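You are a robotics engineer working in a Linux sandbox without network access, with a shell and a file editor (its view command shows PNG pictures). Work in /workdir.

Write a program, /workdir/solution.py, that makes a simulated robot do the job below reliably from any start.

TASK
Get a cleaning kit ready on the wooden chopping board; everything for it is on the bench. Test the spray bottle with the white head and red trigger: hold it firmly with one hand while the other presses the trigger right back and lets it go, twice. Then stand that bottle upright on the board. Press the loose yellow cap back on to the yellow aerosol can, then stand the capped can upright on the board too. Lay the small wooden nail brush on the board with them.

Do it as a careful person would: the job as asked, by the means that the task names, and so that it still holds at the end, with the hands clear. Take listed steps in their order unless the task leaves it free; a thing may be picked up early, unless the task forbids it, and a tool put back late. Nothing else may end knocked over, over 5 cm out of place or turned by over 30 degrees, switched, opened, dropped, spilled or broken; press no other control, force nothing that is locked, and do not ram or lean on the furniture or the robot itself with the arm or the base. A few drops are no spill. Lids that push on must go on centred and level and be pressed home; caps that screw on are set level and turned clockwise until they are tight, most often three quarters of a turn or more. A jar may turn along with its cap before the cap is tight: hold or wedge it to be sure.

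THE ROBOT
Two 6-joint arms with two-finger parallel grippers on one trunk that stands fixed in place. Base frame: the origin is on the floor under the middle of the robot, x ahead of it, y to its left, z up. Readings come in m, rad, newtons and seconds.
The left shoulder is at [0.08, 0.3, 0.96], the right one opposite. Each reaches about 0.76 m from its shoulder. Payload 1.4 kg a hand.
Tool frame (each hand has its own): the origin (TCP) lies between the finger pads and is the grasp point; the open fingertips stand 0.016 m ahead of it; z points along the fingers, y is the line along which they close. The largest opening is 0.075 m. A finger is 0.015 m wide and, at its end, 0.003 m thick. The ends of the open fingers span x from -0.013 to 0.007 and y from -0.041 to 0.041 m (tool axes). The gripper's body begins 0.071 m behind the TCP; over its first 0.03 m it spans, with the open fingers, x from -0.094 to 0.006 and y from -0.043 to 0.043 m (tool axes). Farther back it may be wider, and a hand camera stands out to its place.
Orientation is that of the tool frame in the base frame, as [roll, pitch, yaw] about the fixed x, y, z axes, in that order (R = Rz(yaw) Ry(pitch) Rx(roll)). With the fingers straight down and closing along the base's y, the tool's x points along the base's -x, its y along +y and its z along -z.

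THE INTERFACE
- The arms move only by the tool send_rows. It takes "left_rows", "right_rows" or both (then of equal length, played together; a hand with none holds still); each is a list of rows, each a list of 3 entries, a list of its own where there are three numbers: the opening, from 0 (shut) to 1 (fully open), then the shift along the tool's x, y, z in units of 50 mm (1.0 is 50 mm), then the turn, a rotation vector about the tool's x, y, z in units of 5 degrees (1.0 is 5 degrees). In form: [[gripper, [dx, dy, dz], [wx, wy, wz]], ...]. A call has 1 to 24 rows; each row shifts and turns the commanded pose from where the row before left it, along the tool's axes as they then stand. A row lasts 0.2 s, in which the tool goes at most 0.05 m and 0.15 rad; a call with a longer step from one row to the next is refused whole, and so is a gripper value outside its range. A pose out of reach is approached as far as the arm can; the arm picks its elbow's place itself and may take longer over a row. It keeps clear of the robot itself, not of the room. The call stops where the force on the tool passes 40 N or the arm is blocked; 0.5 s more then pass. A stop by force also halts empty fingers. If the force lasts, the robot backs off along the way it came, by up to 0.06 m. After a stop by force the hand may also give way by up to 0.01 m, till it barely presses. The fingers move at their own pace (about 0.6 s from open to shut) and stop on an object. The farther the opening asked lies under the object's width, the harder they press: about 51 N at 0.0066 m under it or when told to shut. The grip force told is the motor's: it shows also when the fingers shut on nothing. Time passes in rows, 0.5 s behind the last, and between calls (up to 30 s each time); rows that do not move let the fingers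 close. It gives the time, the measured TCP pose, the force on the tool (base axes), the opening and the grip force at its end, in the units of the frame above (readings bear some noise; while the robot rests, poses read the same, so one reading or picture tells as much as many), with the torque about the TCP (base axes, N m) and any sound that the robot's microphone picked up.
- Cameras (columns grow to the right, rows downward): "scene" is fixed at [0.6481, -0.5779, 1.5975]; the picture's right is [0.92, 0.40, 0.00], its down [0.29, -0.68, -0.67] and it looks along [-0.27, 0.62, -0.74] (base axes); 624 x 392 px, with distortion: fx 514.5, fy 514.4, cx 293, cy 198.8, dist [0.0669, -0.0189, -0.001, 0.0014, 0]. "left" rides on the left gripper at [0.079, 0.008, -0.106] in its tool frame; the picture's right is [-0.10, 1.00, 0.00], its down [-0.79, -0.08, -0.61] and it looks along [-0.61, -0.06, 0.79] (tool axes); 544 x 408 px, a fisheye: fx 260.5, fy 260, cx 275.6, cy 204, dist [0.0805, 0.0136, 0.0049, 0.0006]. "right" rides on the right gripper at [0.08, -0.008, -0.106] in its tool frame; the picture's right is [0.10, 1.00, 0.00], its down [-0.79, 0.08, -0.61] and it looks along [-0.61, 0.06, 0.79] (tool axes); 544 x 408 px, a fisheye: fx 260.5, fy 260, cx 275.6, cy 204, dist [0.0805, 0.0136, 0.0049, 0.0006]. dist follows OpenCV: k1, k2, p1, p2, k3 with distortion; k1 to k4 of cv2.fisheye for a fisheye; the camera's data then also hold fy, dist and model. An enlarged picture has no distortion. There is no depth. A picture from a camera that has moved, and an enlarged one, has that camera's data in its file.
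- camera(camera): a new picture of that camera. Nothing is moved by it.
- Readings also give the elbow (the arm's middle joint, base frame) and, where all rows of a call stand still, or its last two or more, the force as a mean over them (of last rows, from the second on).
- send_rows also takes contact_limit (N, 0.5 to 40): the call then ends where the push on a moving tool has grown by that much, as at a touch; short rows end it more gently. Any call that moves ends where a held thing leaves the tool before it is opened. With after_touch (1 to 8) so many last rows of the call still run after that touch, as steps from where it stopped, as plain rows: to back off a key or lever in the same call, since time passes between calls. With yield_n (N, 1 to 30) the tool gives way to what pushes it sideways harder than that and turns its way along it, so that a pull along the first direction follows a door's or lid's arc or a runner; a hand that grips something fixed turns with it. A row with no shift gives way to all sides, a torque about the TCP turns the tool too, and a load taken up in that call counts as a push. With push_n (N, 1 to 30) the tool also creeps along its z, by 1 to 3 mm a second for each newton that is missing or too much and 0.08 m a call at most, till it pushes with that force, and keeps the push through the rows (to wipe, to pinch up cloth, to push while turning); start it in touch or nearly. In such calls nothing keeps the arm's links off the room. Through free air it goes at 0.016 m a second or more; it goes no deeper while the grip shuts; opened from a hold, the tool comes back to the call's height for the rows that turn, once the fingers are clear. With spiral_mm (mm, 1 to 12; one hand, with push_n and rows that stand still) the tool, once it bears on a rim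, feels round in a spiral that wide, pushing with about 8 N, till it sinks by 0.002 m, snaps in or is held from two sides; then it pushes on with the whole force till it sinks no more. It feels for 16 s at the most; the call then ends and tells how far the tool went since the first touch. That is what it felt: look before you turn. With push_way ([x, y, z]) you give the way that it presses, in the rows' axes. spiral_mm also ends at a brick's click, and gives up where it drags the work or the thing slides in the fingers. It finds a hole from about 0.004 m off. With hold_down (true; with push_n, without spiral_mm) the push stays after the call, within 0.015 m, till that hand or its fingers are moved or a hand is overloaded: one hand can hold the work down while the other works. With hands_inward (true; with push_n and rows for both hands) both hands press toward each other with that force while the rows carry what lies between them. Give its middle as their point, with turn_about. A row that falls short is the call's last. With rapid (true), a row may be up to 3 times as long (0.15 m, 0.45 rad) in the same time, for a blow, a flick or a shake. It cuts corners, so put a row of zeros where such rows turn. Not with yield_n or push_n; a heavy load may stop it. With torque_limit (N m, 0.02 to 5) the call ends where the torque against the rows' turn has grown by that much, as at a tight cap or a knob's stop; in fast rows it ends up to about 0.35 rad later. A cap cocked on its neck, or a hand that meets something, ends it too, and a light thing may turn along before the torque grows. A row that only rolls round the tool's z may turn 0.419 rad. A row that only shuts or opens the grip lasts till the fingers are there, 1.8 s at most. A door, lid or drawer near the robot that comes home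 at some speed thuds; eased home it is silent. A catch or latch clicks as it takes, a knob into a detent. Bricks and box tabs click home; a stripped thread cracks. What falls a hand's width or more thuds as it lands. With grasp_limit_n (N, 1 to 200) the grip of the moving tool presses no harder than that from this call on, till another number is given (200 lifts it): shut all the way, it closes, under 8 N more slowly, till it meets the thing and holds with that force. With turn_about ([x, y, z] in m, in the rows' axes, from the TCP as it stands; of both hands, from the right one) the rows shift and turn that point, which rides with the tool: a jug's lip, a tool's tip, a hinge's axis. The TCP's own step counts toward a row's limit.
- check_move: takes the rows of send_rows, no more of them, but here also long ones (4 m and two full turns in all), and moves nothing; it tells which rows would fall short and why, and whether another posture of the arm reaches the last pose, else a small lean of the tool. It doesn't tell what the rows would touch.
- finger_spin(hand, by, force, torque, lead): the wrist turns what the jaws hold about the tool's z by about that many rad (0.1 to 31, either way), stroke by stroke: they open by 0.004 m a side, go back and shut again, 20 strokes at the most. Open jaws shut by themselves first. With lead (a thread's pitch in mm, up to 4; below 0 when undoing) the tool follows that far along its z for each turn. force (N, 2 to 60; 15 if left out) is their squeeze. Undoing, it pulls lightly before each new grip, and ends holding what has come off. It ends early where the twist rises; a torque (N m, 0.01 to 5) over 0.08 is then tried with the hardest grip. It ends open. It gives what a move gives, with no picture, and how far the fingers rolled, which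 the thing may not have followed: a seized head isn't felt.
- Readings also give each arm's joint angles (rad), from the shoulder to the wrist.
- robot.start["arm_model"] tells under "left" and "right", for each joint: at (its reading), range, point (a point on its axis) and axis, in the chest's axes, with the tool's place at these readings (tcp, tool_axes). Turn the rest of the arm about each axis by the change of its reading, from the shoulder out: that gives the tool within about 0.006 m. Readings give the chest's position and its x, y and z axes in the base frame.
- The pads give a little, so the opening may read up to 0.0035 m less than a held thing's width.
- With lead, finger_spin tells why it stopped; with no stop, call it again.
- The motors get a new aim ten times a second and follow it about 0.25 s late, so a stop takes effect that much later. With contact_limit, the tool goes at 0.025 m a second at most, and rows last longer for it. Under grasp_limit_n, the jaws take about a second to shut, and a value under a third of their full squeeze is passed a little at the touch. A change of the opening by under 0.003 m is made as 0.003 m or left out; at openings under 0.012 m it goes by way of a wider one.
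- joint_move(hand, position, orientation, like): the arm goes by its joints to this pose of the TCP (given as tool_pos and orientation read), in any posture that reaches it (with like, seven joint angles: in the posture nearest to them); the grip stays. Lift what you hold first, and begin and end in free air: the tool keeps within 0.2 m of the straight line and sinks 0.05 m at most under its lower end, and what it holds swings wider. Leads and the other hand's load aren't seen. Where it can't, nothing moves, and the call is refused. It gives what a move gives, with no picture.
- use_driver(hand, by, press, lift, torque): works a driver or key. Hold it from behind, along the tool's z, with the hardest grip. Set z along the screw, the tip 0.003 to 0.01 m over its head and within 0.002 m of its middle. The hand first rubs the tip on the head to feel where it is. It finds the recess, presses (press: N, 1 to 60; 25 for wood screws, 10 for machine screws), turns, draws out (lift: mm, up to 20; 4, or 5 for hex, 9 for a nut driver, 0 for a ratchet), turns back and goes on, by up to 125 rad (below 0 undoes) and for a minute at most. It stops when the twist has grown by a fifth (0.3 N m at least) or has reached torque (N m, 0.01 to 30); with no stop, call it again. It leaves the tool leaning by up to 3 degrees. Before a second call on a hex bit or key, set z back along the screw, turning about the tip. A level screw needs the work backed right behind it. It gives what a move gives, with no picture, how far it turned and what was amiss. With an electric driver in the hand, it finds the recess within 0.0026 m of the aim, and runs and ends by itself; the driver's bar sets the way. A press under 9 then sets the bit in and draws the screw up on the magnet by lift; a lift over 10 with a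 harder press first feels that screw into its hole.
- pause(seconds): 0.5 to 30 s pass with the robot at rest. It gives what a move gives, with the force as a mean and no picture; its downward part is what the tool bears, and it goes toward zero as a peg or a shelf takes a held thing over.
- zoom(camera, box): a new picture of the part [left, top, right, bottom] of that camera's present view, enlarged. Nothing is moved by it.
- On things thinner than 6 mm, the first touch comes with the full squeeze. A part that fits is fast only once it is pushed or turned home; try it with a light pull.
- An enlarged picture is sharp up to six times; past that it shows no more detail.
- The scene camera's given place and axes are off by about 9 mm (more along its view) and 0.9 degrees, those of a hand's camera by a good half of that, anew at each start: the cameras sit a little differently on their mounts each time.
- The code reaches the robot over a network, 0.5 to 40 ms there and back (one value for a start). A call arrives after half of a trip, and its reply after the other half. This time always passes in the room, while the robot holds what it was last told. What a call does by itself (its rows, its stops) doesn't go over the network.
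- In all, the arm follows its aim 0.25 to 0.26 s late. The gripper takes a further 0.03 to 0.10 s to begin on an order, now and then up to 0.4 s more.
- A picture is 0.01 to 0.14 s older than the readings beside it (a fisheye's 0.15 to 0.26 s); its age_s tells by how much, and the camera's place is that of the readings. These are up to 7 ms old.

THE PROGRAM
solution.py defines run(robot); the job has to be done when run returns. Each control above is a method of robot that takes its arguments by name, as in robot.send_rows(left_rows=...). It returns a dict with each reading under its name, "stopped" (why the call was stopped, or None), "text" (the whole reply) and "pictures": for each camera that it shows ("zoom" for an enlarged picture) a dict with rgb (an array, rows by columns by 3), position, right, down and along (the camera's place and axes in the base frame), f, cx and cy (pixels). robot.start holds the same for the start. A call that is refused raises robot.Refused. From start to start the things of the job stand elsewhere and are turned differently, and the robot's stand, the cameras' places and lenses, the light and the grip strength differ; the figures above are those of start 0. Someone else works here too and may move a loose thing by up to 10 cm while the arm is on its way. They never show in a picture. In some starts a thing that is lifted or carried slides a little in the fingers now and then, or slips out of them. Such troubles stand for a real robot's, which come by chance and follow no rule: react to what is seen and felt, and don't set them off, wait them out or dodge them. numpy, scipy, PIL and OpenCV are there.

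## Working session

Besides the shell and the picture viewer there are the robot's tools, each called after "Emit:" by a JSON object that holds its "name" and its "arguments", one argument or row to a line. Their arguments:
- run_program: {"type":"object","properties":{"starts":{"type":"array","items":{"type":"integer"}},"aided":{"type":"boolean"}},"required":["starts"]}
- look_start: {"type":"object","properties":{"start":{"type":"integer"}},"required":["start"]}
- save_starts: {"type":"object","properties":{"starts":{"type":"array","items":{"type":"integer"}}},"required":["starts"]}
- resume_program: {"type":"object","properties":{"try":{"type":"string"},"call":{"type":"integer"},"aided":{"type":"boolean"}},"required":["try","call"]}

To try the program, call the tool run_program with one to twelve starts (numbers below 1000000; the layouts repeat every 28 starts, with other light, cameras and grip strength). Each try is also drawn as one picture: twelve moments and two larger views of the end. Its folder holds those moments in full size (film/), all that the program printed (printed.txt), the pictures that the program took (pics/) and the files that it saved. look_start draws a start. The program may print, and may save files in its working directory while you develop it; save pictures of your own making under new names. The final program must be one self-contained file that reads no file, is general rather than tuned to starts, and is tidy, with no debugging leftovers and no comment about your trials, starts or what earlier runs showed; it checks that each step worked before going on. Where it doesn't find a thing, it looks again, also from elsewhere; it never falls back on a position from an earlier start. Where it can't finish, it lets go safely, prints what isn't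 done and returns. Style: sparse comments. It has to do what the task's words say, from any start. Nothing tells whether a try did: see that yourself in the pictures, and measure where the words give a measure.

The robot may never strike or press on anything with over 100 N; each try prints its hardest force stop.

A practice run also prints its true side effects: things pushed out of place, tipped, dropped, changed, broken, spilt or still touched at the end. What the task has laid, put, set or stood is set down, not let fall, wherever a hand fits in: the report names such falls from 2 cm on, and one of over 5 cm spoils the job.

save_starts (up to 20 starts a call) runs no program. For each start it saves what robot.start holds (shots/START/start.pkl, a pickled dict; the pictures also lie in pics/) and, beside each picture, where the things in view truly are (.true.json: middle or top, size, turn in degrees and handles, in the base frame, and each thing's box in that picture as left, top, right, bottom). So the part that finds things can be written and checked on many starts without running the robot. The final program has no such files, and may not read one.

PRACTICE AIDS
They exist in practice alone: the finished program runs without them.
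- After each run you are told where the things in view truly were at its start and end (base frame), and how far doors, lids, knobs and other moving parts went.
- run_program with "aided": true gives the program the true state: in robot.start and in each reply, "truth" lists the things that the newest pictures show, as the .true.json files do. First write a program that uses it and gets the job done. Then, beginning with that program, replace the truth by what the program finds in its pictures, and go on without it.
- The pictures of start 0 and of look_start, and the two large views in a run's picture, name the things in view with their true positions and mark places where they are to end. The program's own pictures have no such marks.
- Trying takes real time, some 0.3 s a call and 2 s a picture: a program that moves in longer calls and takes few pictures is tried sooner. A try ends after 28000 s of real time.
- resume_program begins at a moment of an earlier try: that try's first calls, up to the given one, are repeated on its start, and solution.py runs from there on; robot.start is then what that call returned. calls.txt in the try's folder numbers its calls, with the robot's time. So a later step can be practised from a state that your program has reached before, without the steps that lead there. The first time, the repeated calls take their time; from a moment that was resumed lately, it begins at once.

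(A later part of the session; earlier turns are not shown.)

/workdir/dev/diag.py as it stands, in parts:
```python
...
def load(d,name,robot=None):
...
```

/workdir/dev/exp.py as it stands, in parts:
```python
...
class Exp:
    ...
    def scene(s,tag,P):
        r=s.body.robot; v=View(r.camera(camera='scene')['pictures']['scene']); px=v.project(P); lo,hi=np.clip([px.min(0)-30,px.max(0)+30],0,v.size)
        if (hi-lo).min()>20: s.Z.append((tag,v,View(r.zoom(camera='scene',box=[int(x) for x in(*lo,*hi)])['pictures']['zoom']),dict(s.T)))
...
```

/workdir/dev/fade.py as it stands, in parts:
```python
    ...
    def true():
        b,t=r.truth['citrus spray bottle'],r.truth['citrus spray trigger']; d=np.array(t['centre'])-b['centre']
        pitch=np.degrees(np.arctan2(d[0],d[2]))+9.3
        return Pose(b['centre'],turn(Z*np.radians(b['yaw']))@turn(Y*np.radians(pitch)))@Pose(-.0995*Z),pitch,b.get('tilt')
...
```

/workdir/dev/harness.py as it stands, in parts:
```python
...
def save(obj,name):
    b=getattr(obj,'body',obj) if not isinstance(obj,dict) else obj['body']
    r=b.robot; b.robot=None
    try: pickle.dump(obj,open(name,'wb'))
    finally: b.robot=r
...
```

Emit:
{"name": "run_program", "arguments": {
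  "starts": [165,166,167,168,169,170,171,172,173,174,175,176]
}}

```text
start 165: the program ran to its end; ended at 358 s after 399 calls; force stops 0; side effects: none; picture: runs/052_start165/film.png
truly, at the start (base frame, m): citrus spray bottle middle [0.637, -0.083, 0.951], turned -6.0 degrees; citrus spray trigger middle [0.621, -0.081, 1.048], turned to -0.0 degrees (shut 0.0, open 19.0); board top [0.616, 0.155, 0.873], turned -93.0 degrees; wood polish can middle [0.527, -0.052, 0.96], turned -67.0 degrees; nail brush middle [0.572, 0.388, 0.868], turned -132.0 degrees; can cap middle [0.543, -0.153, 0.871], turned -96.0 degrees; wooden board middle [0.616, 0.155, 0.862], turned -93.0 degrees; wooden spoon middle [0.578, -0.479, 0.859], turned -96.0 degrees; wood polish button middle [0.527, -0.052, 1.079], slid to -0.0 (shut 0.0, open 0.003); bench right drawer middle [0.628, -0.51, 0.726], slid to 0.0 (shut 0.0, open 0.32); bench left drawer middle [0.725, 0.385, 0.726], slid to 0.0 (shut 0.0, open 0.32); spray head middle [0.648, -0.084, 0.98], turned -6.0 degrees; lot card middle [0.789, -0.336, 0.851], turned -107.0 degrees; bench middle drawer middle [0.676, -0.062, 0.726], slid to 0.0 (shut 0.0, open 0.32)
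truly, at the end (base frame, m): citrus spray bottle middle [0.645, 0.137, 0.973], turned 34.0 degrees; citrus spray trigger middle [0.631, 0.128, 1.07], turned to -0.0 degrees (shut 0.0, open 19.0); board top [0.616, 0.155, 0.873], turned -93.0 degrees; wood polish can middle [0.569, 0.073, 0.982], turned -56.0 degrees; nail brush middle [0.598, 0.246, 0.89], turned 178.0 degrees; can cap middle [0.569, 0.073, 1.096], turned -73.0 degrees; spray head middle [0.654, 0.143, 1.002], turned 34.0 degrees; wooden board middle [0.616, 0.155, 0.862], turned -93.0 degrees; wooden spoon middle [0.578, -0.479, 0.859], turned -96.0 degrees
truly, parts that move: citrus spray trigger turns from 0 (shut) to 19 (open) degrees: -0 at the start, -0 to 19 on the way, -0 at the end; wood polish button slides from 0 (shut) to 3 (open) mm: -0 at the start, -0 to -0 on the way, -0 at the end; bench right drawer slides from 0 (shut) to 320 (open) mm: 0 at the start, 0 to 0 on the way, 0 at the end; bench left drawer slides from 0 (shut) to 320 (open) mm: 0 at the start, 0 to 0 on the way, 0 at the end; bench middle drawer slides from 0 (shut) to 320 (open) mm: 0 at the start, 0 to 0 on the way, 0 at the end
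Trying again: the nail brush isn't seen well.
The cleaning kit is ready on the board.

start 166: the program ran to its end; ended at 330 s after 368 calls; force stops 0; side effects: none; picture: runs/052_start166/film.png
truly, at the start (base frame, m): citrus spray bottle middle [0.634, -0.103, 0.963], turned 6.0 degrees; citrus spray trigger middle [0.618, -0.105, 1.061], turned to -0.0 degrees (shut 0.0, open 19.0); board top [0.581, 0.143, 0.885], turned -84.0 degrees; wood polish can middle [0.502, -0.065, 0.972], turned -120.0 degrees; nail brush middle [0.542, 0.349, 0.88], turned -136.0 degrees; can cap middle [0.557, -0.192, 0.883], turned -84.0 degrees; wooden board middle [0.581, 0.143, 0.874], turned -84.0 degrees; bench left drawer middle [0.621, 0.373, 0.738], slid to 0.0 (shut 0.0, open 0.32); wood polish button middle [0.502, -0.065, 1.091], slid to -0.0 (shut 0.0, open 0.003); wooden spoon middle [0.66, -0.502, 0.871], turned -84.0 degrees; spray head middle [0.645, -0.102, 0.993], turned 6.0 degrees; bench middle drawer middle [0.668, -0.074, 0.738], slid to 0.0 (shut 0.0, open 0.32); bench right drawer middle [0.716, -0.522, 0.738], slid to 0.0 (shut 0.0, open 0.32); dinner plate middle [0.81, 0.268, 0.875], turned -84.0 degrees; lot card middle [0.836, -0.318, 0.863], turned -95.0 degrees
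truly, at the end (base frame, m): citrus spray bottle middle [0.6, 0.135, 0.985], turned 24.0 degrees; citrus spray trigger middle [0.585, 0.129, 1.083], turned to -0.0 degrees (shut 0.0, open 19.0); board top [0.581, 0.143, 0.885], turned -84.0 degrees; wood polish can middle [0.549, 0.056, 0.994], turned -98.0 degrees; nail brush middle [0.55, 0.233, 0.902], turned -172.0 degrees; can cap middle [0.549, 0.056, 1.108], turned -52.0 degrees; spray head middle [0.61, 0.14, 1.015], turned 24.0 degrees; wooden board middle [0.581, 0.143, 0.874], turned -84.0 degrees
truly, parts that move: citrus spray trigger turns from 0 (shut) to 19 (open) degrees: -0 at the start, -0 to 19 on the way, -0 at the end; bench left drawer slides from 0 (shut) to 320 (open) mm: 0 at the start, 0 to 0 on the way, 0 at the end; wood polish button slides from 0 (shut) to 3 (open) mm: -0 at the start, -0 to -0 on the way, -0 at the end; bench middle drawer slides from 0 (shut) to 320 (open) mm: 0 at the start, 0 to 0 on the way, 0 at the end; bench right drawer slides from 0 (shut) to 320 (open) mm: 0 at the start, 0 to 0 on the way, 0 at the end
The cleaning kit is ready on the board.

start 167: the program ran to its end; ended at 336 s after 389 calls; force stops 0; side effects: none; picture: runs/052_start167/film.png
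truly, at the start (base frame, m): citrus spray bottle middle [0.541, -0.237, 0.958], turned -4.0 degrees; citrus spray trigger middle [0.525, -0.236, 1.056], turned to -0.0 degrees (shut 0.0, open 19.0); board top [0.473, 0.036, 0.881], turned 87.0 degrees; wood polish can middle [0.44, -0.16, 0.968], turned -84.0 degrees; nail brush middle [0.587, 0.219, 0.875], turned -166.0 degrees; can cap middle [0.455, -0.303, 0.878], turned -100.0 degrees; wood polish button middle [0.44, -0.16, 1.086], slid to -0.0 (shut 0.0, open 0.003); bench middle drawer middle [0.58, -0.215, 0.734], slid to 0.0 (shut 0.0, open 0.32); spray head middle [0.553, -0.238, 0.988], turned -4.0 degrees; bench left drawer middle [0.613, 0.234, 0.734], slid to 0.0 (shut 0.0, open 0.32); wooden board middle [0.473, 0.036, 0.87], turned 87.0 degrees; lot card middle [0.702, -0.485, 0.859], turned -105.0 degrees; wooden spoon middle [0.496, -0.635, 0.866], turned -94.0 degrees; slate middle [0.762, -0.153, 0.863], turned -94.0 degrees; bench right drawer middle [0.547, -0.664, 0.734], slid to 0.0 (shut 0.0, open 0.32); dinner plate middle [0.78, 0.096, 0.871], turned -94.0 degrees
truly, at the end (base frame, m): citrus spray bottle middle [0.501, 0.008, 0.98], turned 48.0 degrees; citrus spray trigger middle [0.49, -0.003, 1.078], turned to -0.0 degrees (shut 0.0, open 19.0); board top [0.473, 0.036, 0.88], turned 87.0 degrees; wood polish can middle [0.427, -0.04, 0.99], turned -101.0 degrees; nail brush middle [0.443, 0.106, 0.897], turned 129.0 degrees; can cap middle [0.427, -0.04, 1.104], turned -101.0 degrees; spray head middle [0.509, 0.017, 1.01], turned 48.0 degrees; wooden board middle [0.473, 0.036, 0.869], turned 87.0 degrees; bench middle drawer middle [0.58, -0.215, 0.734], slid to 0.0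 (shut 0.0, open 0.32)
truly, parts that move: citrus spray trigger turns from 0 (shut) to 19 (open) degrees: -0 at the start, -0 to 19 on the way, -0 at the end; wood polish button slides from 0 (shut) to 3 (open) mm: -0 at the start, -0 to -0 on the way, -0 at the end; bench middle drawer slides from 0 (shut) to 320 (open) mm: 0 at the start, 0 to 0 on the way, 0 at the end; bench left drawer slides from 0 (shut) to 320 (open) mm: 0 at the start, 0 to 0 on the way, 0 at the end; bench right drawer slides from 0 (shut) to 320 (open) mm: 0 at the start, 0 to 0 on the way, 0 at the end; hand vacuum power button slides from 0 (shut) to 2 (open) mm: -0 at the start, -0 to -0 on the way, -0 at the end
The cleaning kit is ready on the board.

start 168: the program ran to its end; ended at 329 s after 367 calls; force stops 0; side effects: none; picture: runs/052_start168/film.png
truly, at the start (base frame, m): citrus spray bottle middle [0.616, -0.23, 0.964], turned -5.0 degrees; citrus spray trigger middle [0.6, -0.229, 1.062], turned to -0.0 degrees (shut 0.0, open 19.0); board top [0.585, -0.003, 0.886], turned 166.0 degrees; wood polish can middle [0.494, -0.203, 0.974], turned -162.0 degrees; nail brush middle [0.565, 0.22, 0.881], turned 149.0 degrees; can cap middle [0.524, -0.303, 0.884], turned -95.0 degrees; wood polish button middle [0.494, -0.203, 1.092], slid to -0.0 (shut 0.0, open 0.003); bench middle drawer middle [0.655, -0.208, 0.74], slid to 0.0 (shut 0.0, open 0.32); spray head middle [0.627, -0.231, 0.994], turned -5.0 degrees; bench left drawer middle [0.691, 0.24, 0.74], slid to 0.0 (shut 0.0, open 0.32); wooden board middle [0.585, -0.003, 0.875], turned 166.0 degrees; wooden spoon middle [0.568, -0.627, 0.872], turned -95.0 degrees; lot card middle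 [0.775, -0.479, 0.865], turned -106.0 degrees; bench right drawer middle [0.619, -0.657, 0.74], slid to 0.0 (shut 0.0, open 0.32)
truly, at the end (base frame, m): citrus spray bottle middle [0.661, -0.006, 0.986], turned 71.0 degrees; citrus spray trigger middle [0.656, -0.021, 1.084], turned to -0.0 degrees (shut 0.0, open 19.0); board top [0.585, -0.003, 0.886], turned 166.0 degrees; wood polish can middle [0.58, -0.041, 0.996], turned -135.0 degrees; nail brush middle [0.54, 0.046, 0.903], turned 143.0 degrees; can cap middle [0.58, -0.041, 1.11], turned -55.0 degrees; spray head middle [0.665, 0.005, 1.016], turned 71.0 degrees; wooden board middle [0.585, -0.003, 0.875], turned 166.0 degrees
truly, parts that move: citrus spray trigger turns from 0 (shut) to 19 (open) degrees: -0 at the start, -0 to 19 on the way, -0 at the end; wood polish button slides from 0 (shut) to 3 (open) mm: -0 at the start, -0 to -0 on the way, -0 at the end; bench middle drawer slides from 0 (shut) to 320 (open) mm: 0 at the start, 0 to 0 on the way, 0 at the end; bench left drawer slides from 0 (shut) to 320 (open) mm: 0 at the start, 0 to 0 on the way, 0 at the end; bench right drawer slides from 0 (shut) to 320 (open) mm: 0 at the start, 0 to 0 on the way, 0 at the end
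The cleaning kit is ready on the board.

start 169: the program ran to its end; ended at 346 s after 390 calls; force stops 0; side effects: none; picture: runs/052_start169/film.png
truly, at the start (base frame, m): citrus spray bottle middle [0.587, -0.136, 0.954], turned 3.0 degrees; citrus spray trigger middle [0.571, -0.136, 1.052], turned to -0.0 degrees (shut 0.0, open 19.0); board top [0.539, 0.155, 0.876], turned 90.0 degrees; wood polish can middle [0.524, -0.065, 0.964], turned -177.0 degrees; nail brush middle [0.504, 0.383, 0.871], turned 163.0 degrees; can cap middle [0.505, -0.219, 0.874], turned -87.0 degrees; wooden board middle [0.539, 0.155, 0.865], turned 90.0 degrees; bench left drawer middle [0.603, 0.34, 0.729], slid to 0.0 (shut 0.0, open 0.32); wooden spoon middle [0.589, -0.536, 0.862], turned -87.0 degrees; spray head middle [0.599, -0.135, 0.984], turned 3.0 degrees; wood polish button middle [0.524, -0.065, 1.082], slid to -0.0 (shut 0.0, open 0.003); bench middle drawer middle [0.623, -0.109, 0.729], slid to 0.0 (shut 0.0, open 0.32); lot card middle [0.776, -0.363, 0.854], turned -98.0 degrees; bench right drawer middle [0.643, -0.559, 0.729], slid to 0.0 (shut 0.0, open 0.32); dinner plate middle [0.785, 0.223, 0.867], turned -87.0 degrees
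truly, at the end (base frame, m): citrus spray bottle middle [0.559, 0.144, 0.976], turned 2.0 degrees; citrus spray trigger middle [0.542, 0.144, 1.074], turned to -0.0 degrees (shut 0.0, open 19.0); board top [0.539, 0.155, 0.876], turned 90.0 degrees; wood polish can middle [0.504, 0.074, 0.986], turned -145.0 degrees; nail brush middle [0.547, 0.246, 0.893], turned 180.0 degrees; can cap middle [0.504, 0.074, 1.1], turned -39.0 degrees; spray head middle [0.57, 0.145, 1.006], turned 2.0 degrees; wooden board middle [0.539, 0.155, 0.865], turned 90.0 degrees
truly, parts that move: citrus spray trigger turns from 0 (shut) to 19 (open) degrees: -0 at the start, -0 to 19 on the way, -0 at the end; bench left drawer slides from 0 (shut) to 320 (open) mm: 0 at the start, 0 to 0 on the way, 0 at the end; wood polish button slides from 0 (shut) to 3 (open) mm: -0 at the start, -0 to -0 on the way, -0 at the end; bench middle drawer slides from 0 (shut) to 320 (open) mm: 0 at the start, 0 to 0 on the way, 0 at the end; bench right drawer slides from 0 (shut) to 320 (open) mm: 0 at the start, 0 to 0 on the way, 0 at the end
The cleaning kit is ready on the board.

start 170: the program ran to its end; ended at 345 s after 406 calls; force stops 0; side effects: none; picture: runs/052_start170/film.png
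truly, at the start (base frame, m): citrus spray bottle middle [0.554, -0.168, 0.96], turned -7.0 degrees; citrus spray trigger middle [0.538, -0.167, 1.058], turned to -0.0 degrees (shut 0.0, open 19.0); board top [0.548, 0.091, 0.882], turned 173.0 degrees; wood polish can middle [0.429, -0.093, 0.969], turned 165.0 degrees; nail brush middle [0.622, 0.236, 0.877], turned -26.0 degrees; can cap middle [0.459, -0.238, 0.88], turned -97.0 degrees; wooden board middle [0.548, 0.091, 0.871], turned 173.0 degrees; bench middle drawer middle [0.593, -0.148, 0.735], slid to 0.0 (shut 0.0, open 0.32); bench left drawer middle [0.645, 0.299, 0.735], slid to 0.0 (shut 0.0, open 0.32); wood polish button middle [0.429, -0.093, 1.088], slid to -0.0 (shut 0.0, open 0.003); spray head middle [0.565, -0.17, 0.99], turned -7.0 degrees; wooden spoon middle [0.492, -0.564, 0.868], turned -97.0 degrees; lot card middle [0.705, -0.422, 0.86], turned -108.0 degrees; bench right drawer middle [0.542, -0.595, 0.735], slid to 0.0 (shut 0.0, open 0.32); slate middle [0.778, -0.093, 0.864], turned -97.0 degrees; dinner plate middle [0.806, 0.155, 0.872], turned -97.0 degrees
truly, at the end (base frame, m): citrus spray bottle middle [0.606, 0.084, 0.982], turned 50.0 degrees; citrus spray trigger middle [0.596, 0.072, 1.08], turned to -0.0 degrees (shut 0.0, open 19.0); board top [0.548, 0.091, 0.882], turned 173.0 degrees; wood polish can middle [0.458, 0.056, 0.991], turned 166.0 degrees; nail brush middle [0.52, 0.144, 0.899], turned -19.0 degrees; can cap middle [0.458, 0.056, 1.105], turned -73.0 degrees; spray head middle [0.614, 0.093, 1.012], turned 50.0 degrees; wooden board middle [0.548, 0.091, 0.871], turned 173.0 degrees
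truly, parts that move: citrus spray trigger turns from 0 (shut) to 19 (open) degrees: -0 at the start, -0 to 19 on the way, -0 at the end; bench middle drawer slides from 0 (shut) to 320 (open) mm: 0 at the start, 0 to 0 on the way, 0 at the end; bench left drawer slides from 0 (shut) to 320 (open) mm: 0 at the start, 0 to 0 on the way, 0 at the end; wood polish button slides from 0 (shut) to 3 (open) mm: -0 at the start, -0 to -0 on the way, -0 at the end; bench right drawer slides from 0 (shut) to 320 (open) mm: 0 at the start, 0 to 0 on the way, 0 at the end; hand vacuum power button slides from 0 (shut) to 2 (open) mm: -0 at the start, -0 to -0 on the way, -0 at the end
The cleaning kit is ready on the board.

start 171: the program ran to its end; ended at 385 s after 429 calls; force stops 0; side effects: none; picture: runs/052_start171/film.png
truly, at the start (base frame, m): citrus spray bottle middle [0.636, -0.142, 0.966], turned 5.0 degrees; citrus spray trigger middle [0.62, -0.144, 1.064], turned to -0.0 degrees (shut 0.0, open 19.0); board top [0.555, 0.078, 0.888], turned -97.0 degrees; wood polish can middle [0.53, -0.136, 0.975], turned 135.0 degrees; nail brush middle [0.58, 0.283, 0.883], turned 166.0 degrees; can cap middle [0.558, -0.23, 0.886], turned -85.0 degrees; wooden board middle [0.555, 0.078, 0.877], turned -97.0 degrees; bench left drawer middle [0.631, 0.334, 0.741], slid to 0.0 (shut 0.0, open 0.32); wood polish button middle [0.53, -0.136, 1.094], slid to -0.0 (shut 0.0, open 0.003); bench middle drawer middle [0.671, -0.114, 0.741], slid to 0.0 (shut 0.0, open 0.32); spray head middle [0.648, -0.141, 0.996], turned 5.0 degrees; wooden spoon middle [0.656, -0.542, 0.874], turned -85.0 degrees; dinner plate middle [0.818, 0.225, 0.878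], turned -85.0 degrees; bench right drawer middle [0.711, -0.562, 0.741], slid to 0.0 (shut 0.0, open 0.32); lot card middle [0.835, -0.361, 0.866], turned -96.0 degrees
truly, at the end (base frame, m): citrus spray bottle middle [0.59, 0.057, 0.988], turned 62.0 degrees; citrus spray trigger middle [0.583, 0.043, 1.086], turned to -0.0 degrees (shut 0.0, open 19.0); board top [0.555, 0.078, 0.888], turned -97.0 degrees; wood polish can middle [0.506, 0.004, 0.997], turned 154.0 degrees; nail brush middle [0.54, 0.174, 0.905], turned -179.0 degrees; can cap middle [0.506, 0.004, 1.111], turned -50.0 degrees; spray head middle [0.596, 0.067, 1.018], turned 62.0 degrees; wooden board middle [0.555, 0.078, 0.877], turned -97.0 degrees
truly, parts that move: citrus spray trigger turns from 0 (shut) to 19 (open) degrees: -0 at the start, -0 to 19 on the way, -0 at the end; bench left drawer slides from 0 (shut) to 320 (open) mm: 0 at the start, 0 to 0 on the way, 0 at the end; wood polish button slides from 0 (shut) to 3 (open) mm: -0 at the start, -0 to -0 on the way, -0 at the end; bench middle drawer slides from 0 (shut) to 320 (open) mm: 0 at the start, 0 to 0 on the way, 0 at the end; bench right drawer slides from 0 (shut) to 320 (open) mm: 0 at the start, 0 to 0 on the way, 0 at the end; spray starch button slides from 0 (shut) to 3 (open) mm: -0 at the start, -0 to -0 on the way, -0 at the end
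Trying again: the can has moved.
Trying again: the spray bottle has shifted in the fingers.
Trying again: the right arm finds no free way.
The cleaning kit is ready on the board.

start 172: the program ran to its end; ended at 322 s after 359 calls; force stops 0; side effects: none; picture: runs/052_start172/film.png
truly, at the start (base frame, m): citrus spray bottle middle [0.579, -0.135, 0.958], turned 0.0 degrees; citrus spray trigger middle [0.563, -0.135, 1.056], turned to -0.0 degrees (shut 0.0, open 19.0); board top [0.551, 0.115, 0.88], turned -90.0 degrees; wood polish can middle [0.478, -0.104, 0.968], turned -109.0 degrees; nail brush middle [0.534, 0.395, 0.875], turned 6.0 degrees; can cap middle [0.493, -0.215, 0.878], turned -90.0 degrees; wooden board middle [0.551, 0.115, 0.869], turned -90.0 degrees; bench left drawer middle [0.612, 0.341, 0.733], slid to 0.0 (shut 0.0, open 0.32); wood polish button middle [0.478, -0.104, 1.086], slid to -0.0 (shut 0.0, open 0.003); wooden spoon middle [0.566, -0.535, 0.866], turned -90.0 degrees; spray head middle [0.591, -0.135, 0.988], turned 0.0 degrees; bench middle drawer middle [0.616, -0.109, 0.733], slid to 0.0 (shut 0.0, open 0.32); lot card middle [0.76, -0.368, 0.859], turned -101.0 degrees; bench right drawer middle [0.62, -0.559, 0.733], slid to 0.0 (shut 0.0, open 0.32); dinner plate middle [0.79, 0.217, 0.871], turned -90.0 degrees
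truly, at the end (base frame, m): citrus spray bottle middle [0.588, 0.065, 0.98], turned 79.0 degrees; citrus spray trigger middle [0.585, 0.049, 1.078], turned to -0.0 degrees (shut 0.0, open 19.0); board top [0.551, 0.115, 0.88], turned -90.0 degrees; wood polish can middle [0.506, 0.036, 0.99], turned -114.0 degrees; nail brush middle [0.532, 0.202, 0.897], turned -6.0 degrees; can cap middle [0.506, 0.036, 1.104], turned -80.0 degrees; spray head middle [0.591, 0.077, 1.01], turned 79.0 degrees; wooden board middle [0.551, 0.115, 0.869], turned -90.0 degrees
truly, parts that move: citrus spray trigger turns from 0 (shut) to 19 (open) degrees: -0 at the start, -0 to 19 on the way, -0 at the end; bench left drawer slides from 0 (shut) to 320 (open) mm: 0 at the start, 0 to 0 on the way, 0 at the end; wood polish button slides from 0 (shut) to 3 (open) mm: -0 at the start, -0 to -0 on the way, -0 at the end; bench middle drawer slides from 0 (shut) to 320 (open) mm: 0 at the start, 0 to 0 on the way, 0 at the end; bench right drawer slides from 0 (shut) to 320 (open) mm: 0 at the start, 0 to 0 on the way, 0 at the end
The cleaning kit is ready on the board.

start 173: the program ran to its end; ended at 326 s after 376 calls; force stops 0; side effects: none; picture: runs/052_start173/film.png
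truly, at the start (base frame, m): citrus spray bottle middle [0.587, -0.114, 0.969], turned 5.0 degrees; citrus spray trigger middle [0.571, -0.116, 1.067], turned to -0.0 degrees (shut 0.0, open 19.0); board top [0.515, 0.14, 0.891], turned 73.0 degrees; wood polish can middle [0.459, -0.081, 0.978], turned 164.0 degrees; nail brush middle [0.556, 0.385, 0.886], turned -70.0 degrees; can cap middle [0.508, -0.201, 0.889], turned -85.0 degrees; wooden board middle [0.515, 0.14, 0.88], turned 73.0 degrees; bench left drawer middle [0.585, 0.362, 0.744], slid to 0.0 (shut 0.0, open 0.32); wood polish button middle [0.459, -0.081, 1.097], slid to -0.0 (shut 0.0, open 0.003); wooden spoon middle [0.603, -0.514, 0.877], turned -85.0 degrees; bench middle drawer middle [0.622, -0.086, 0.744], slid to 0.0 (shut 0.0, open 0.32); spray head middle [0.598, -0.113, 0.999], turned 5.0 degrees; bench right drawer middle [0.658, -0.535, 0.744], slid to 0.0 (shut 0.0, open 0.32); dinner plate middle [0.772, 0.252, 0.881], turned -85.0 degrees; lot card middle [0.784, -0.334, 0.869], turned -96.0 degrees
truly, at the end (base frame, m): citrus spray bottle middle [0.543, 0.102, 0.991], turned 71.0 degrees; citrus spray trigger middle [0.538, 0.087, 1.089], turned to -0.0 degrees (shut 0.0, open 19.0); board top [0.515, 0.14, 0.891], turned 73.0 degrees; wood polish can middle [0.454, 0.074, 1.0], turned 177.0 degrees; nail brush middle [0.526, 0.227, 0.908], turned -19.0 degrees; can cap middle [0.454, 0.074, 1.114], turned -56.0 degrees; spray head middle [0.547, 0.113, 1.021], turned 71.0 degrees; wooden board middle [0.515, 0.14, 0.88], turned 73.0 degrees
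truly, parts that move: citrus spray trigger turns from 0 (shut) to 19 (open) degrees: -0 at the start, -0 to 19 on the way, -0 at the end; bench left drawer slides from 0 (shut) to 320 (open) mm: 0 at the start, 0 to 0 on the way, 0 at the end; wood polish button slides from 0 (shut) to 3 (open) mm: -0 at the start, -0 to -0 on the way, -0 at the end; bench middle drawer slides from 0 (shut) to 320 (open) mm: 0 at the start, 0 to 0 on the way, 0 at the end; bench right drawer slides from 0 (shut) to 320 (open) mm: 0 at the start, 0 to 0 on the way, 0 at the end; spray starch button slides from 0 (shut) to 3 (open) mm: -0 at the start, -0 to -0 on the way, -0 at the end
The cleaning kit is ready on the board.

start 174: the program ran to its end; ended at 348 s after 392 calls; force stops 0; side effects: none; picture: runs/052_start174/film.png
truly, at the start (base frame, m): citrus spray bottle middle [0.617, -0.156, 0.952], turned -3.0 degrees; citrus spray trigger middle [0.601, -0.155, 1.05], turned to -0.0 degrees (shut 0.0, open 19.0); board top [0.579, 0.144, 0.874], turned -113.0 degrees; wood polish can middle [0.491, -0.075, 0.962], turned -6.0 degrees; nail brush middle [0.547, 0.387, 0.869], turned -49.0 degrees; can cap middle [0.527, -0.231, 0.872], turned -93.0 degrees; wooden board middle [0.579, 0.144, 0.863], turned -113.0 degrees; wood polish button middle [0.491, -0.075, 1.08], slid to -0.0 (shut 0.0, open 0.003); bench left drawer middle [0.68, 0.316, 0.727], slid to 0.0 (shut 0.0, open 0.32); wooden spoon middle [0.579, -0.555, 0.86], turned -93.0 degrees; spray head middle [0.629, -0.157, 0.982], turned -3.0 degrees; bench middle drawer middle [0.655, -0.133, 0.727], slid to 0.0 (shut 0.0, open 0.32); bench right drawer middle [0.631, -0.582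, 0.727], slid to 0.0 (shut 0.0, open 0.32); lot card middle [0.783, -0.4, 0.852], turned -104.0 degrees
truly, at the end (base frame, m): citrus spray bottle middle [0.595, 0.083, 0.974], turned 72.0 degrees; citrus spray trigger middle [0.59, 0.067, 1.072], turned to -0.0 degrees (shut 0.0, open 19.0); board top [0.579, 0.144, 0.874], turned -113.0 degrees; wood polish can middle [0.516, 0.092, 0.984], turned -24.0 degrees; nail brush middle [0.6, 0.227, 0.891], turned -21.0 degrees; can cap middle [0.516, 0.092, 1.098], turned -93.0 degrees; spray head middle [0.599, 0.094, 1.004], turned 72.0 degrees; wooden board middle [0.579, 0.144, 0.863], turned -113.0 degrees
truly, parts that move: citrus spray trigger turns from 0 (shut) to 19 (open) degrees: -0 at the start, -0 to 19 on the way, -0 at the end; wood polish button slides from 0 (shut) to 3 (open) mm: -0 at the start, -0 to -0 on the way, -0 at the end; bench left drawer slides from 0 (shut) to 320 (open) mm: 0 at the start, 0 to 0 on the way, 0 at the end; bench middle drawer slides from 0 (shut) to 320 (open) mm: 0 at the start, 0 to 0 on the way, 0 at the end; bench right drawer slides from 0 (shut) to 320 (open) mm: 0 at the start, 0 to 0 on the way, 0 at the end
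The cleaning kit is ready on the board.

start 175: the program ran to its end; ended at 334 s after 384 calls; force stops 0; side effects: none; picture: runs/052_start175/film.png
truly, at the start (base frame, m): citrus spray bottle middle [0.633, -0.179, 0.953], turned 0.0 degrees; citrus spray trigger middle [0.617, -0.179, 1.051], turned to -0.0 degrees (shut 0.0, open 19.0); board top [0.606, 0.071, 0.876], turned -90.0 degrees; wood polish can middle [0.506, -0.168, 0.963], turned 150.0 degrees; nail brush middle [0.634, 0.283, 0.87], turned -55.0 degrees; can cap middle [0.547, -0.259, 0.873], turned -90.0 degrees; wood polish button middle [0.506, -0.168, 1.081], slid to -0.0 (shut 0.0, open 0.003); wooden board middle [0.606, 0.071, 0.865], turned -90.0 degrees; bench left drawer middle [0.669, 0.296, 0.729], slid to 0.0 (shut 0.0, open 0.32); spray head middle [0.645, -0.179, 0.983], turned 0.0 degrees; bench middle drawer middle [0.67, -0.154, 0.729], slid to 0.0 (shut 0.0, open 0.32); wooden spoon middle [0.618, -0.579, 0.861], turned -90.0 degrees; lot card middle [0.813, -0.413, 0.854], turned -101.0 degrees; bench right drawer middle [0.672, -0.604, 0.729], slid to 0.0 (shut 0.0, open 0.32)
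truly, at the end (base frame, m): citrus spray bottle middle [0.633, 0.065, 0.975], turned 50.0 degrees; citrus spray trigger middle [0.622, 0.053, 1.073], turned to -0.0 degrees (shut 0.0, open 19.0); board top [0.606, 0.071, 0.875], turned -90.0 degrees; wood polish can middle [0.562, -0.01, 0.985], turned 176.0 degrees; nail brush middle [0.583, 0.164, 0.892], turned -3.0 degrees; can cap middle [0.562, -0.01, 1.099], turned -61.0 degrees; spray head middle [0.64, 0.074, 1.005], turned 50.0 degrees; wooden board middle [0.606, 0.071, 0.864], turned -90.0 degrees
truly, parts that move: citrus spray trigger turns from 0 (shut) to 19 (open) degrees: -0 at the start, -0 to 19 on the way, -0 at the end; wood polish button slides from 0 (shut) to 3 (open) mm: -0 at the start, -0 to -0 on the way, -0 at the end; bench left drawer slides from 0 (shut) to 320 (open) mm: 0 at the start, 0 to 0 on the way, 0 at the end; bench middle drawer slides from 0 (shut) to 320 (open) mm: 0 at the start, 0 to 0 on the way, 0 at the end; bench right drawer slides from 0 (shut) to 320 (open) mm: 0 at the start, 0 to 0 on the way, 0 at the end
Trying again: the nail brush has moved.
The cleaning kit is ready on the board.

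start 176: the program ran to its end; ended at 341 s after 391 calls; force stops 0; side effects: none; picture: runs/052_start176/film.png
truly, at the start (base frame, m): citrus spray bottle middle [0.614, -0.146, 0.951], turned 1.0 degrees; citrus spray trigger middle [0.598, -0.147, 1.049], turned to -0.0 degrees (shut 0.0, open 19.0); board top [0.57, 0.134, 0.873], turned -83.0 degrees; wood polish can middle [0.559, -0.067, 0.961], turned 164.0 degrees; nail brush middle [0.563, 0.335, 0.868], turned 3.0 degrees; can cap middle [0.53, -0.228, 0.871], turned -89.0 degrees; wooden board middle [0.57, 0.134, 0.862], turned -83.0 degrees; bench left drawer middle [0.639, 0.33, 0.726], slid to 0.0 (shut 0.0, open 0.32); wooden spoon middle [0.607, -0.546, 0.859], turned -89.0 degrees; spray head middle [0.625, -0.146, 0.981], turned 1.0 degrees; wood polish button middle [0.559, -0.067, 1.079], slid to -0.0 (shut 0.0, open 0.003); bench middle drawer middle [0.65, -0.12, 0.726], slid to 0.0 (shut 0.0, open 0.32); bench right drawer middle [0.661, -0.57, 0.726], slid to 0.0 (shut 0.0, open 0.32); lot card middle [0.798, -0.377, 0.852], turned -100.0 degrees; dinner plate middle [0.819, 0.209, 0.864], turned -89.0 degrees
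truly, at the end (base frame, m): citrus spray bottle middle [0.586, 0.116, 0.973], turned -9.0 degrees; citrus spray trigger middle [0.57, 0.118, 1.071], turned to -0.0 degrees (shut 0.0, open 19.0); board top [0.57, 0.134, 0.873], turned -83.0 degrees; wood polish can middle [0.539, 0.053, 0.983], turned 179.0 degrees; nail brush middle [0.571, 0.23, 0.89], turned 5.0 degrees; can cap middle [0.539, 0.053, 1.097], turned -71.0 degrees; spray head middle [0.597, 0.114, 1.003], turned -9.0 degrees; wooden board middle [0.57, 0.134, 0.862], turned -83.0 degrees
truly, parts that move: citrus spray trigger turns from 0 (shut) to 19 (open) degrees: -0 at the start, -0 to 19 on the way, -0 at the end; bench left drawer slides from 0 (shut) to 320 (open) mm: 0 at the start, 0 to 0 on the way, 0 at the end; wood polish button slides from 0 (shut) to 3 (open) mm: -0 at the start, -0 to -0 on the way, -0 at the end; bench middle drawer slides from 0 (shut) to 320 (open) mm: 0 at the start, 0 to 0 on the way, 0 at the end; bench right drawer slides from 0 (shut) to 320 (open) mm: 0 at the start, 0 to 0 on the way, 0 at the end
The cleaning kit is ready on the board.
```

Emit:
{"name": "run_program", "arguments": {
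  "starts": [177,178,179,180]
}}

```text
start 177: the program ran to its end; ended at 335 s after 381 calls; force stops 0; side effects: none; picture: runs/053_start177/film.png
truly, at the start (base frame, m): citrus spray bottle middle [0.575, -0.144, 0.962], turned 4.0 degrees; citrus spray trigger middle [0.559, -0.145, 1.06], turned to -0.0 degrees (shut 0.0, open 19.0); board top [0.524, 0.069, 0.884], turned -85.0 degrees; wood polish can middle [0.479, -0.12, 0.971], turned 110.0 degrees; nail brush middle [0.447, 0.278, 0.879], turned 165.0 degrees; can cap middle [0.494, -0.229, 0.882], turned -86.0 degrees; bench left drawer middle [0.58, 0.333, 0.737], slid to 0.0 (shut 0.0, open 0.32); wooden board middle [0.524, 0.069, 0.873], turned -85.0 degrees; wood polish button middle [0.479, -0.12, 1.09], slid to -0.0 (shut 0.0, open 0.003); wooden spoon middle [0.586, -0.544, 0.87], turned -86.0 degrees; bench middle drawer middle [0.61, -0.116, 0.737], slid to 0.0 (shut 0.0, open 0.32); spray head middle [0.587, -0.143, 0.992], turned 4.0 degrees; lot card middle [0.769, -0.366, 0.862], turned -97.0 degrees; dinner plate middle [0.765, 0.22, 0.874], turned -86.0 degrees; bench right drawer middle [0.64, -0.565, 0.737], slid to 0.0 (shut 0.0, open 0.32)
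truly, at the end (base frame, m): citrus spray bottle middle [0.543, 0.053, 0.984], turned -13.0 degrees; citrus spray trigger middle [0.527, 0.057, 1.082], turned to -0.0 degrees (shut 0.0, open 19.0); board top [0.524, 0.069, 0.884], turned -85.0 degrees; wood polish can middle [0.491, -0.013, 0.993], turned 105.0 degrees; nail brush middle [0.52, 0.165, 0.901], turned -176.0 degrees; can cap middle [0.491, -0.013, 1.107], turned -77.0 degrees; spray head middle [0.554, 0.051, 1.014], turned -13.0 degrees; wooden board middle [0.524, 0.069, 0.873], turned -85.0 degrees
truly, parts that move: citrus spray trigger turns from 0 (shut) to 19 (open) degrees: -0 at the start, -0 to 19 on the way, -0 at the end; bench left drawer slides from 0 (shut) to 320 (open) mm: 0 at the start, 0 to 0 on the way, 0 at the end; wood polish button slides from 0 (shut) to 3 (open) mm: -0 at the start, -0 to -0 on the way, -0 at the end; bench middle drawer slides from 0 (shut) to 320 (open) mm: 0 at the start, 0 to 0 on the way, 0 at the end; bench right drawer slides from 0 (shut) to 320 (open) mm: 0 at the start, 0 to 0 on the way, 0 at the end; spray starch button slides from 0 (shut) to 3 (open) mm: -0 at the start, -0 to -0 on the way, -0 at the end
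Trying again: the spray bottle slipped out of the fingers.
The cleaning kit is ready on the board.

start 178: the program ran to its end; ended at 326 s after 366 calls; force stops 0; side effects: none; picture: runs/053_start178/film.png
truly, at the start (base frame, m): citrus spray bottle middle [0.552, -0.226, 0.969], turned -4.0 degrees; citrus spray trigger middle [0.536, -0.225, 1.067], turned to -0.0 degrees (shut 0.0, open 19.0); board top [0.545, 0.025, 0.891], turned -94.0 degrees; wood polish can middle [0.432, -0.2, 0.979], turned -10.0 degrees; nail brush middle [0.482, 0.256, 0.886], turned 165.0 degrees; can cap middle [0.46, -0.299, 0.889], turned -94.0 degrees; wood polish button middle [0.432, -0.2, 1.097], slid to -0.0 (shut 0.0, open 0.003); bench left drawer middle [0.625, 0.245, 0.744], slid to 0.0 (shut 0.0, open 0.32); wooden board middle [0.545, 0.025, 0.88], turned -94.0 degrees; bench middle drawer middle [0.591, -0.204, 0.744], slid to 0.0 (shut 0.0, open 0.32); spray head middle [0.564, -0.227, 0.999], turned -4.0 degrees; wooden spoon middle [0.506, -0.623, 0.877], turned -94.0 degrees; lot card middle [0.713, -0.474, 0.869], turned -105.0 degrees; dinner plate middle [0.792, 0.107, 0.881], turned -94.0 degrees
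truly, at the end (base frame, m): citrus spray bottle middle [0.583, -0.018, 0.991], turned 79.0 degrees; citrus spray trigger middle [0.581, -0.034, 1.089], turned to -0.0 degrees (shut 0.0, open 19.0); board top [0.545, 0.025, 0.891], turned -94.0 degrees; wood polish can middle [0.498, -0.047, 1.001], turned -12.0 degrees; nail brush middle [0.536, 0.115, 0.908], turned 170.0 degrees; can cap middle [0.498, -0.047, 1.115], turned -80.0 degrees; spray head middle [0.586, -0.006, 1.021], turned 79.0 degrees; wooden board middle [0.545, 0.025, 0.88], turned -94.0 degrees
truly, parts that move: citrus spray trigger turns from 0 (shut) to 19 (open) degrees: -0 at the start, -0 to 19 on the way, -0 at the end; wood polish button slides from 0 (shut) to 3 (open) mm: -0 at the start, -0 to -0 on the way, -0 at the end; bench left drawer slides from 0 (shut) to 320 (open) mm: 0 at the start, 0 to 0 on the way, 0 at the end; bench middle drawer slides from 0 (shut) to 320 (open) mm: 0 at the start, 0 to 0 on the way, 0 at the end; bench right drawer slides from 0 (shut) to 320 (open) mm: 0 at the start, 0 to 0 on the way, 0 at the end
The cleaning kit is ready on the board.

start 179: the program ran to its end; ended at 399 s after 461 calls; force stops 0; side effects: none; picture: runs/053_start179/film.png
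truly, at the start (base frame, m): citrus spray bottle middle [0.559, -0.234, 0.965], turned -4.0 degrees; citrus spray trigger middle [0.543, -0.233, 1.062], turned to -0.0 degrees (shut 0.0, open 19.0); board top [0.537, 0.049, 0.887], turned -81.0 degrees; wood polish can middle [0.438, -0.191, 0.974], turned -122.0 degrees; nail brush middle [0.636, 0.226, 0.882], turned 3.0 degrees; can cap middle [0.467, -0.308, 0.885], turned -94.0 degrees; wood polish button middle [0.438, -0.191, 1.093], slid to -0.0 (shut 0.0, open 0.003); bench middle drawer middle [0.597, -0.212, 0.74], slid to 0.0 (shut 0.0, open 0.32); spray head middle [0.57, -0.235, 0.994], turned -4.0 degrees; bench left drawer middle [0.629, 0.237, 0.74], slid to 0.0 (shut 0.0, open 0.32); wooden board middle [0.537, 0.049, 0.876], turned -81.0 degrees; wooden spoon middle [0.515, -0.632, 0.873], turned -94.0 degrees; lot card middle [0.721, -0.481, 0.865], turned -105.0 degrees; slate middle [0.779, -0.149, 0.869], turned -94.0 degrees; bench right drawer middle [0.566, -0.661, 0.74], slid to 0.0 (shut 0.0, open 0.32); dinner plate middle [0.796, 0.1, 0.877], turned -94.0 degrees
truly, at the end (base frame, m): citrus spray bottle middle [0.581, -0.008, 0.987], turned 79.0 degrees; citrus spray trigger middle [0.578, -0.024, 1.084], turned to -0.0 degrees (shut 0.0, open 19.0); board top [0.537, 0.049, 0.887], turned -81.0 degrees; wood polish can middle [0.504, -0.007, 0.996], turned -131.0 degrees; nail brush middle [0.535, 0.131, 0.904], turned -1.0 degrees; can cap middle [0.504, -0.007, 1.11], turned -89.0 degrees; spray head middle [0.583, 0.003, 1.016], turned 79.0 degrees; wooden board middle [0.537, 0.049, 0.876], turned -81.0 degrees
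truly, parts that move: citrus spray trigger turns from 0 (shut) to 19 (open) degrees: -0 at the start, -0 to 19 on the way, -0 at the end; wood polish button slides from 0 (shut) to 3 (open) mm: -0 at the start, -0 to -0 on the way, -0 at the end; bench middle drawer slides from 0 (shut) to 320 (open) mm: 0 at the start, 0 to 0 on the way, 0 at the end; bench left drawer slides from 0 (shut) to 320 (open) mm: 0 at the start, 0 to 0 on the way, 0 at the end; bench right drawer slides from 0 (shut) to 320 (open) mm: 0 at the start, 0 to 0 on the way, 0 at the end
Trying again: the can isn't seen well.
Trying again: the can has moved.
Trying again: the nail brush slipped out of the fingers.
Trying again: the nail brush isn't seen well.
The cleaning kit is ready on the board.

start 180: the program ran to its end; ended at 340 s after 379 calls; force stops 0; side effects: none; picture: runs/053_start180/film.png
truly, at the start (base frame, m): citrus spray bottle middle [0.544, -0.08, 0.96], turned 2.0 degrees; citrus spray trigger middle [0.528, -0.081, 1.058], turned to -0.0 degrees (shut 0.0, open 19.0); board top [0.478, 0.163, 0.882], turned -115.0 degrees; wood polish can middle [0.416, -0.066, 0.97], turned 86.0 degrees; nail brush middle [0.552, 0.389, 0.877], turned 157.0 degrees; can cap middle [0.46, -0.163, 0.88], turned -88.0 degrees; wooden board middle [0.478, 0.163, 0.871], turned -115.0 degrees; wooden spoon middle [0.542, -0.48, 0.868], turned -88.0 degrees; bench left drawer middle [0.563, 0.396, 0.735], slid to 0.0 (shut 0.0, open 0.32); wood polish button middle [0.416, -0.066, 1.088], slid to -0.0 (shut 0.0, open 0.003); bench right drawer middle [0.596, -0.503, 0.735], slid to 0.0 (shut 0.0, open 0.32); lot card middle [0.731, -0.308, 0.86],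 turned -99.0 degrees; spray head middle [0.555, -0.08, 0.99], turned 2.0 degrees; bench middle drawer middle [0.58, -0.054, 0.735], slid to 0.0 (shut 0.0, open 0.32); dinner plate middle [0.744, 0.278, 0.873], turned -88.0 degrees
truly, at the end (base frame, m): citrus spray bottle middle [0.487, 0.096, 0.982], turned 62.0 degrees; citrus spray trigger middle [0.48, 0.082, 1.08], turned to -0.0 degrees (shut 0.0, open 19.0); board top [0.478, 0.163, 0.882], turned -115.0 degrees; wood polish can middle [0.403, 0.104, 0.992], turned 93.0 degrees; nail brush middle [0.514, 0.236, 0.899], turned 162.0 degrees; can cap middle [0.403, 0.104, 1.106], turned -62.0 degrees; spray head middle [0.492, 0.106, 1.012], turned 62.0 degrees; wooden board middle [0.478, 0.163, 0.871], turned -115.0 degrees; wooden spoon middle [0.542, -0.48, 0.868], turned -88.0 degrees; bench left drawer middle [0.563, 0.396, 0.735], slid to 0.0 (shut 0.0, open 0.32)
truly, parts that move: citrus spray trigger turns from 0 (shut) to 19 (open) degrees: -0 at the start, -0 to 19 on the way, -0 at the end; bench left drawer slides from 0 (shut) to 320 (open) mm: 0 at the start, 0 to 0 on the way, 0 at the end; wood polish button slides from 0 (shut) to 3 (open) mm: -0 at the start, -0 to -0 on the way, -0 at the end; bench right drawer slides from 0 (shut) to 320 (open) mm: 0 at the start, 0 to 0 on the way, 0 at the end; bench middle drawer slides from 0 (shut) to 320 (open) mm: 0 at the start, 0 to 0 on the way, 0 at the end; spray starch button slides from 0 (shut) to 3 (open) mm: -0 at the start, -0 to -0 on the way, -0 at the end
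Trying again: the fingers missed the nail brush.
The cleaning kit is ready on the board.
```

```bash
cd /workdir && sed -n 1,127p src/b_things.py | grep -n -i -E "board|brush|CAP_SEAT|def make" | head -20; ls shots | head -3; python3 - <<'E'
import json,glob
f=sorted(glob.glob('/workdir/shots/*/pics/*scene.true.json'))[0]
d=json.load(open(f))
L=d if isinstance(d,list) else d.get('things',d)
for t in L:
    if t['name'] in('wooden board','nail brush','wood polish can','citrus spray bottle','can cap'): print({k:v for k,v in t.items() if k!='box'})
E
```

```text
5:BOARD_TOP = .022
6:CAP_SEAT = .204
116:BRUSH = [Part(None, .3, (0, -43, 43, 14), (14, -43, 43, 14)),
119:BOARD = [Part("wood", .12, (1, -129.5, 129.5, 89.5), (21, -129.5, 129.5, 89.5), top="planed")]
122:def make_things():
126:            Thing("nail brush", BRUSH, 180, middle=.02, weight=.4, width=.035, tumble=.012),
127:            Thing("board", BOARD, 180))
0
1
10
{'name': 'citrus spray bottle', 'centre': [0.616, -0.23, 0.957], 'size': [0.09, 0.054, 0.2], 'yaw': -5.0, 'tilt': 0, 'foot_top_z': [0.858, 1.057]}
{'name': 'wood polish can', 'centre': [0.494, -0.203, 0.967], 'size': [0.056, 0.056, 0.219], 'yaw': -162.0, 'tilt': 0, 'foot_top_z': [0.858, 1.077]}
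{'name': 'nail brush', 'centre': [0.565, 0.22, 0.875], 'size': [0.095, 0.036, 0.034], 'yaw': 149.0, 'tilt': 0, 'foot_top_z': [0.858, 0.892]}
{'name': 'can cap', 'centre': [0.524, -0.303, 0.878], 'size': [0.057, 0.056, 0.04], 'yaw': -95.0, 'tilt': 0, 'foot_top_z': [0.858, 0.898]}
{'name': 'wooden board', 'centre': [0.585, -0.003, 0.869], 'size': [0.26, 0.18, 0.022], 'yaw': 166.0, 'tilt': 0, 'foot_top_z': [0.858, 0.88]}
```

```bash
cd /workdir && python3 - <<'E'
import numpy as np, glob
from PIL import Image, ImageDraw
D={ # board x y z yaw | bottle | can | cap | brush
165:((.616,.155,.873,-93),(.645,.137,.973,34),(.569,.073,.982),(.569,.073,1.096),(.598,.246,.890,178)),
166:((.581,.143,.885,-84),(.600,.135,.985,24),(.549,.056,.994),(.549,.056,1.108),(.550,.233,.902,-172)),
167:((.473,.036,.880,87),(.501,.008,.980,48),(.427,-.04,.990),(.427,-.04,1.104),(.443,.106,.897,129)),
168:((.585,-.003,.886,166),(.661,-.006,.986,71),(.58,-.041,.996),(.58,-.041,1.110),(.54,.046,.903,143)),
169:((.539,.155,.876,90),(.559,.144,.976,2),(.504,.074,.986),(.504,.074,1.100),(.547,.246,.893,180)),
170:((.548,.091,.882,173),(.606,.084,.982,50),(.458,.056,.991),(.458,.056,1.105),(.52,.144,.899,-19)),
171:((.555,.078,.888,-97),(.59,.057,.988,62),(.506,.004,.997),(.506,.004,1.111),(.54,.174,.905,-179)),
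172:((.551,.115,.880,-90),(.588,.065,.98,79),(.506,.036,.99),(.506,.036,1.104),(.532,.202,.897,-6)),
173:((.515,.14,.891,73),(.543,.102,.991,71),(.454,.074,1.0),(.454,.074,1.114),(.526,.227,.908,-19)),
174:((.579,.144,.874,-113),(.595,.083,.974,72),(.516,.092,.984),(.516,.092,1.098),(.6,.227,.891,-21)),
175:((.606,.071,.875,-90),(.633,.065,.975,50),(.562,-.01,.985),(.562,-.01,1.099),(.583,.164,.892,-3)),
176:((.57,.134,.873,-83),(.586,.116,.973,-9),(.539,.053,.983),(.539,.053,1.097),(.571,.23,.89,5)),
177:((.524,.069,.884,-85),(.543,.053,.984,-13),(.491,-.013,.993),(.491,-.013,1.107),(.52,.165,.901,-176)),
178:((.545,.025,.891,-94),(.583,-.018,.991,79),(.498,-.047,1.001),(.498,-.047,1.115),(.536,.115,.908,170)),
179:((.537,.049,.887,-81),(.581,-.008,.987,79),(.504,-.007,.996),(.504,-.007,1.11),(.535,.131,.904,-1)),
180:((.478,.163,.882,-115),(.487,.096,.982,62),(.403,.104,.992),(.403,.104,1.106),(.514,.236,.899,162)),
}
def R(a):
    a=np.radians(a); return np.array([[np.cos(a),-np.sin(a)],[np.sin(a),np.cos(a)]])
for s,(B,b,c,k,r) in D.items():
    def gap(P): return 1e3*(np.array([.13,.09])-np.abs((P-B[:2])@R(B[3]))).min()
    box=lambda o,l,w: np.array([[i*l/2,j*w/2] for i in(-1,1) for j in(-1,1)])@R(o[3]).T+o[:2]
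    print(s,'edge margin mm: bottle %3.0f can %3.0f brush %3.0f'%(gap(box(b,.09,.054)),gap(np.array([c[:2]]))-28,gap(box(r,.095,.036))),
      '| middle over board mm: %.0f %.0f %.0f'%tuple(1e3*(o[2]-B[2]) for o in(b,c,r)),'| cap',np.round(1e3*(np.array(k)-c)))
W,H=400,251
S=Image.new('RGB',(4*W,4*H))
for i,s in enumerate(D):
    f=sorted(glob.glob(f'runs/05[23]_start{s}/film/*.png'))[-1]
    im=Image.open(f).convert('RGB').resize((W,H)); ImageDraw.Draw(im).text((4,4),str(s),fill='yellow')
    S.paste(im,(i%4*W,i//4*H))
S.save('/tmp/ends_165_180.png')
E
```

```text
165 edge margin mm: bottle   8 can  18 brush  19 | middle over board mm: 100 109 17 | cap [  0.   0. 114.]
166 edge margin mm: bottle  21 can  19 brush  18 | middle over board mm: 100 109 17 | cap [  0.   0. 114.]
167 edge margin mm: bottle  11 can  20 brush  11 | middle over board mm: 100 110 17 | cap [  0.   0. 114.]
168 edge margin mm: bottle  25 can  24 brush  18 | middle over board mm: 100 110 17 | cap [  0.   0. 114.]
169 edge margin mm: bottle  24 can  21 brush  21 | middle over board mm: 100 110 17 | cap [  0.   0. 114.]
170 edge margin mm: bottle  24 can  16 brush  13 | middle over board mm: 100 109 17 | cap [  0.   0. 114.]
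171 edge margin mm: bottle  11 can  22 brush  12 | middle over board mm: 100 109 17 | cap [  0.   0. 114.]
172 edge margin mm: bottle  18 can  17 brush  20 | middle over board mm: 100 110 17 | cap [  0.   0. 114.]
173 edge margin mm: bottle  24 can  21 brush  24 | middle over board mm: 100 109 17 | cap [  0.   0. 114.]
174 edge margin mm: bottle  21 can  24 brush  26 | middle over board mm: 100 110 17 | cap [  0.   0. 114.]
175 edge margin mm: bottle  13 can  18 brush  17 | middle over board mm: 100 110 17 | cap [  0.   0. 114.]
176 edge margin mm: bottle  26 can  21 brush  15 | middle over board mm: 100 110 17 | cap [  0.   0. 114.]
177 edge margin mm: bottle  21 can  22 brush  15 | middle over board mm: 100 109 17 | cap [  0.   0. 114.]
178 edge margin mm: bottle  17 can  20 brush  18 | middle over board mm: 100 110 17 | cap [  0.   0. 114.]
179 edge margin mm: bottle  15 can  21 brush  23 | middle over board mm: 100 109 17 | cap [  0.   0. 114.]
180 edge margin mm: bottle  24 can  17 brush  25 | middle over board mm: 100 110 17 | cap [  0.   0. 114.]
```

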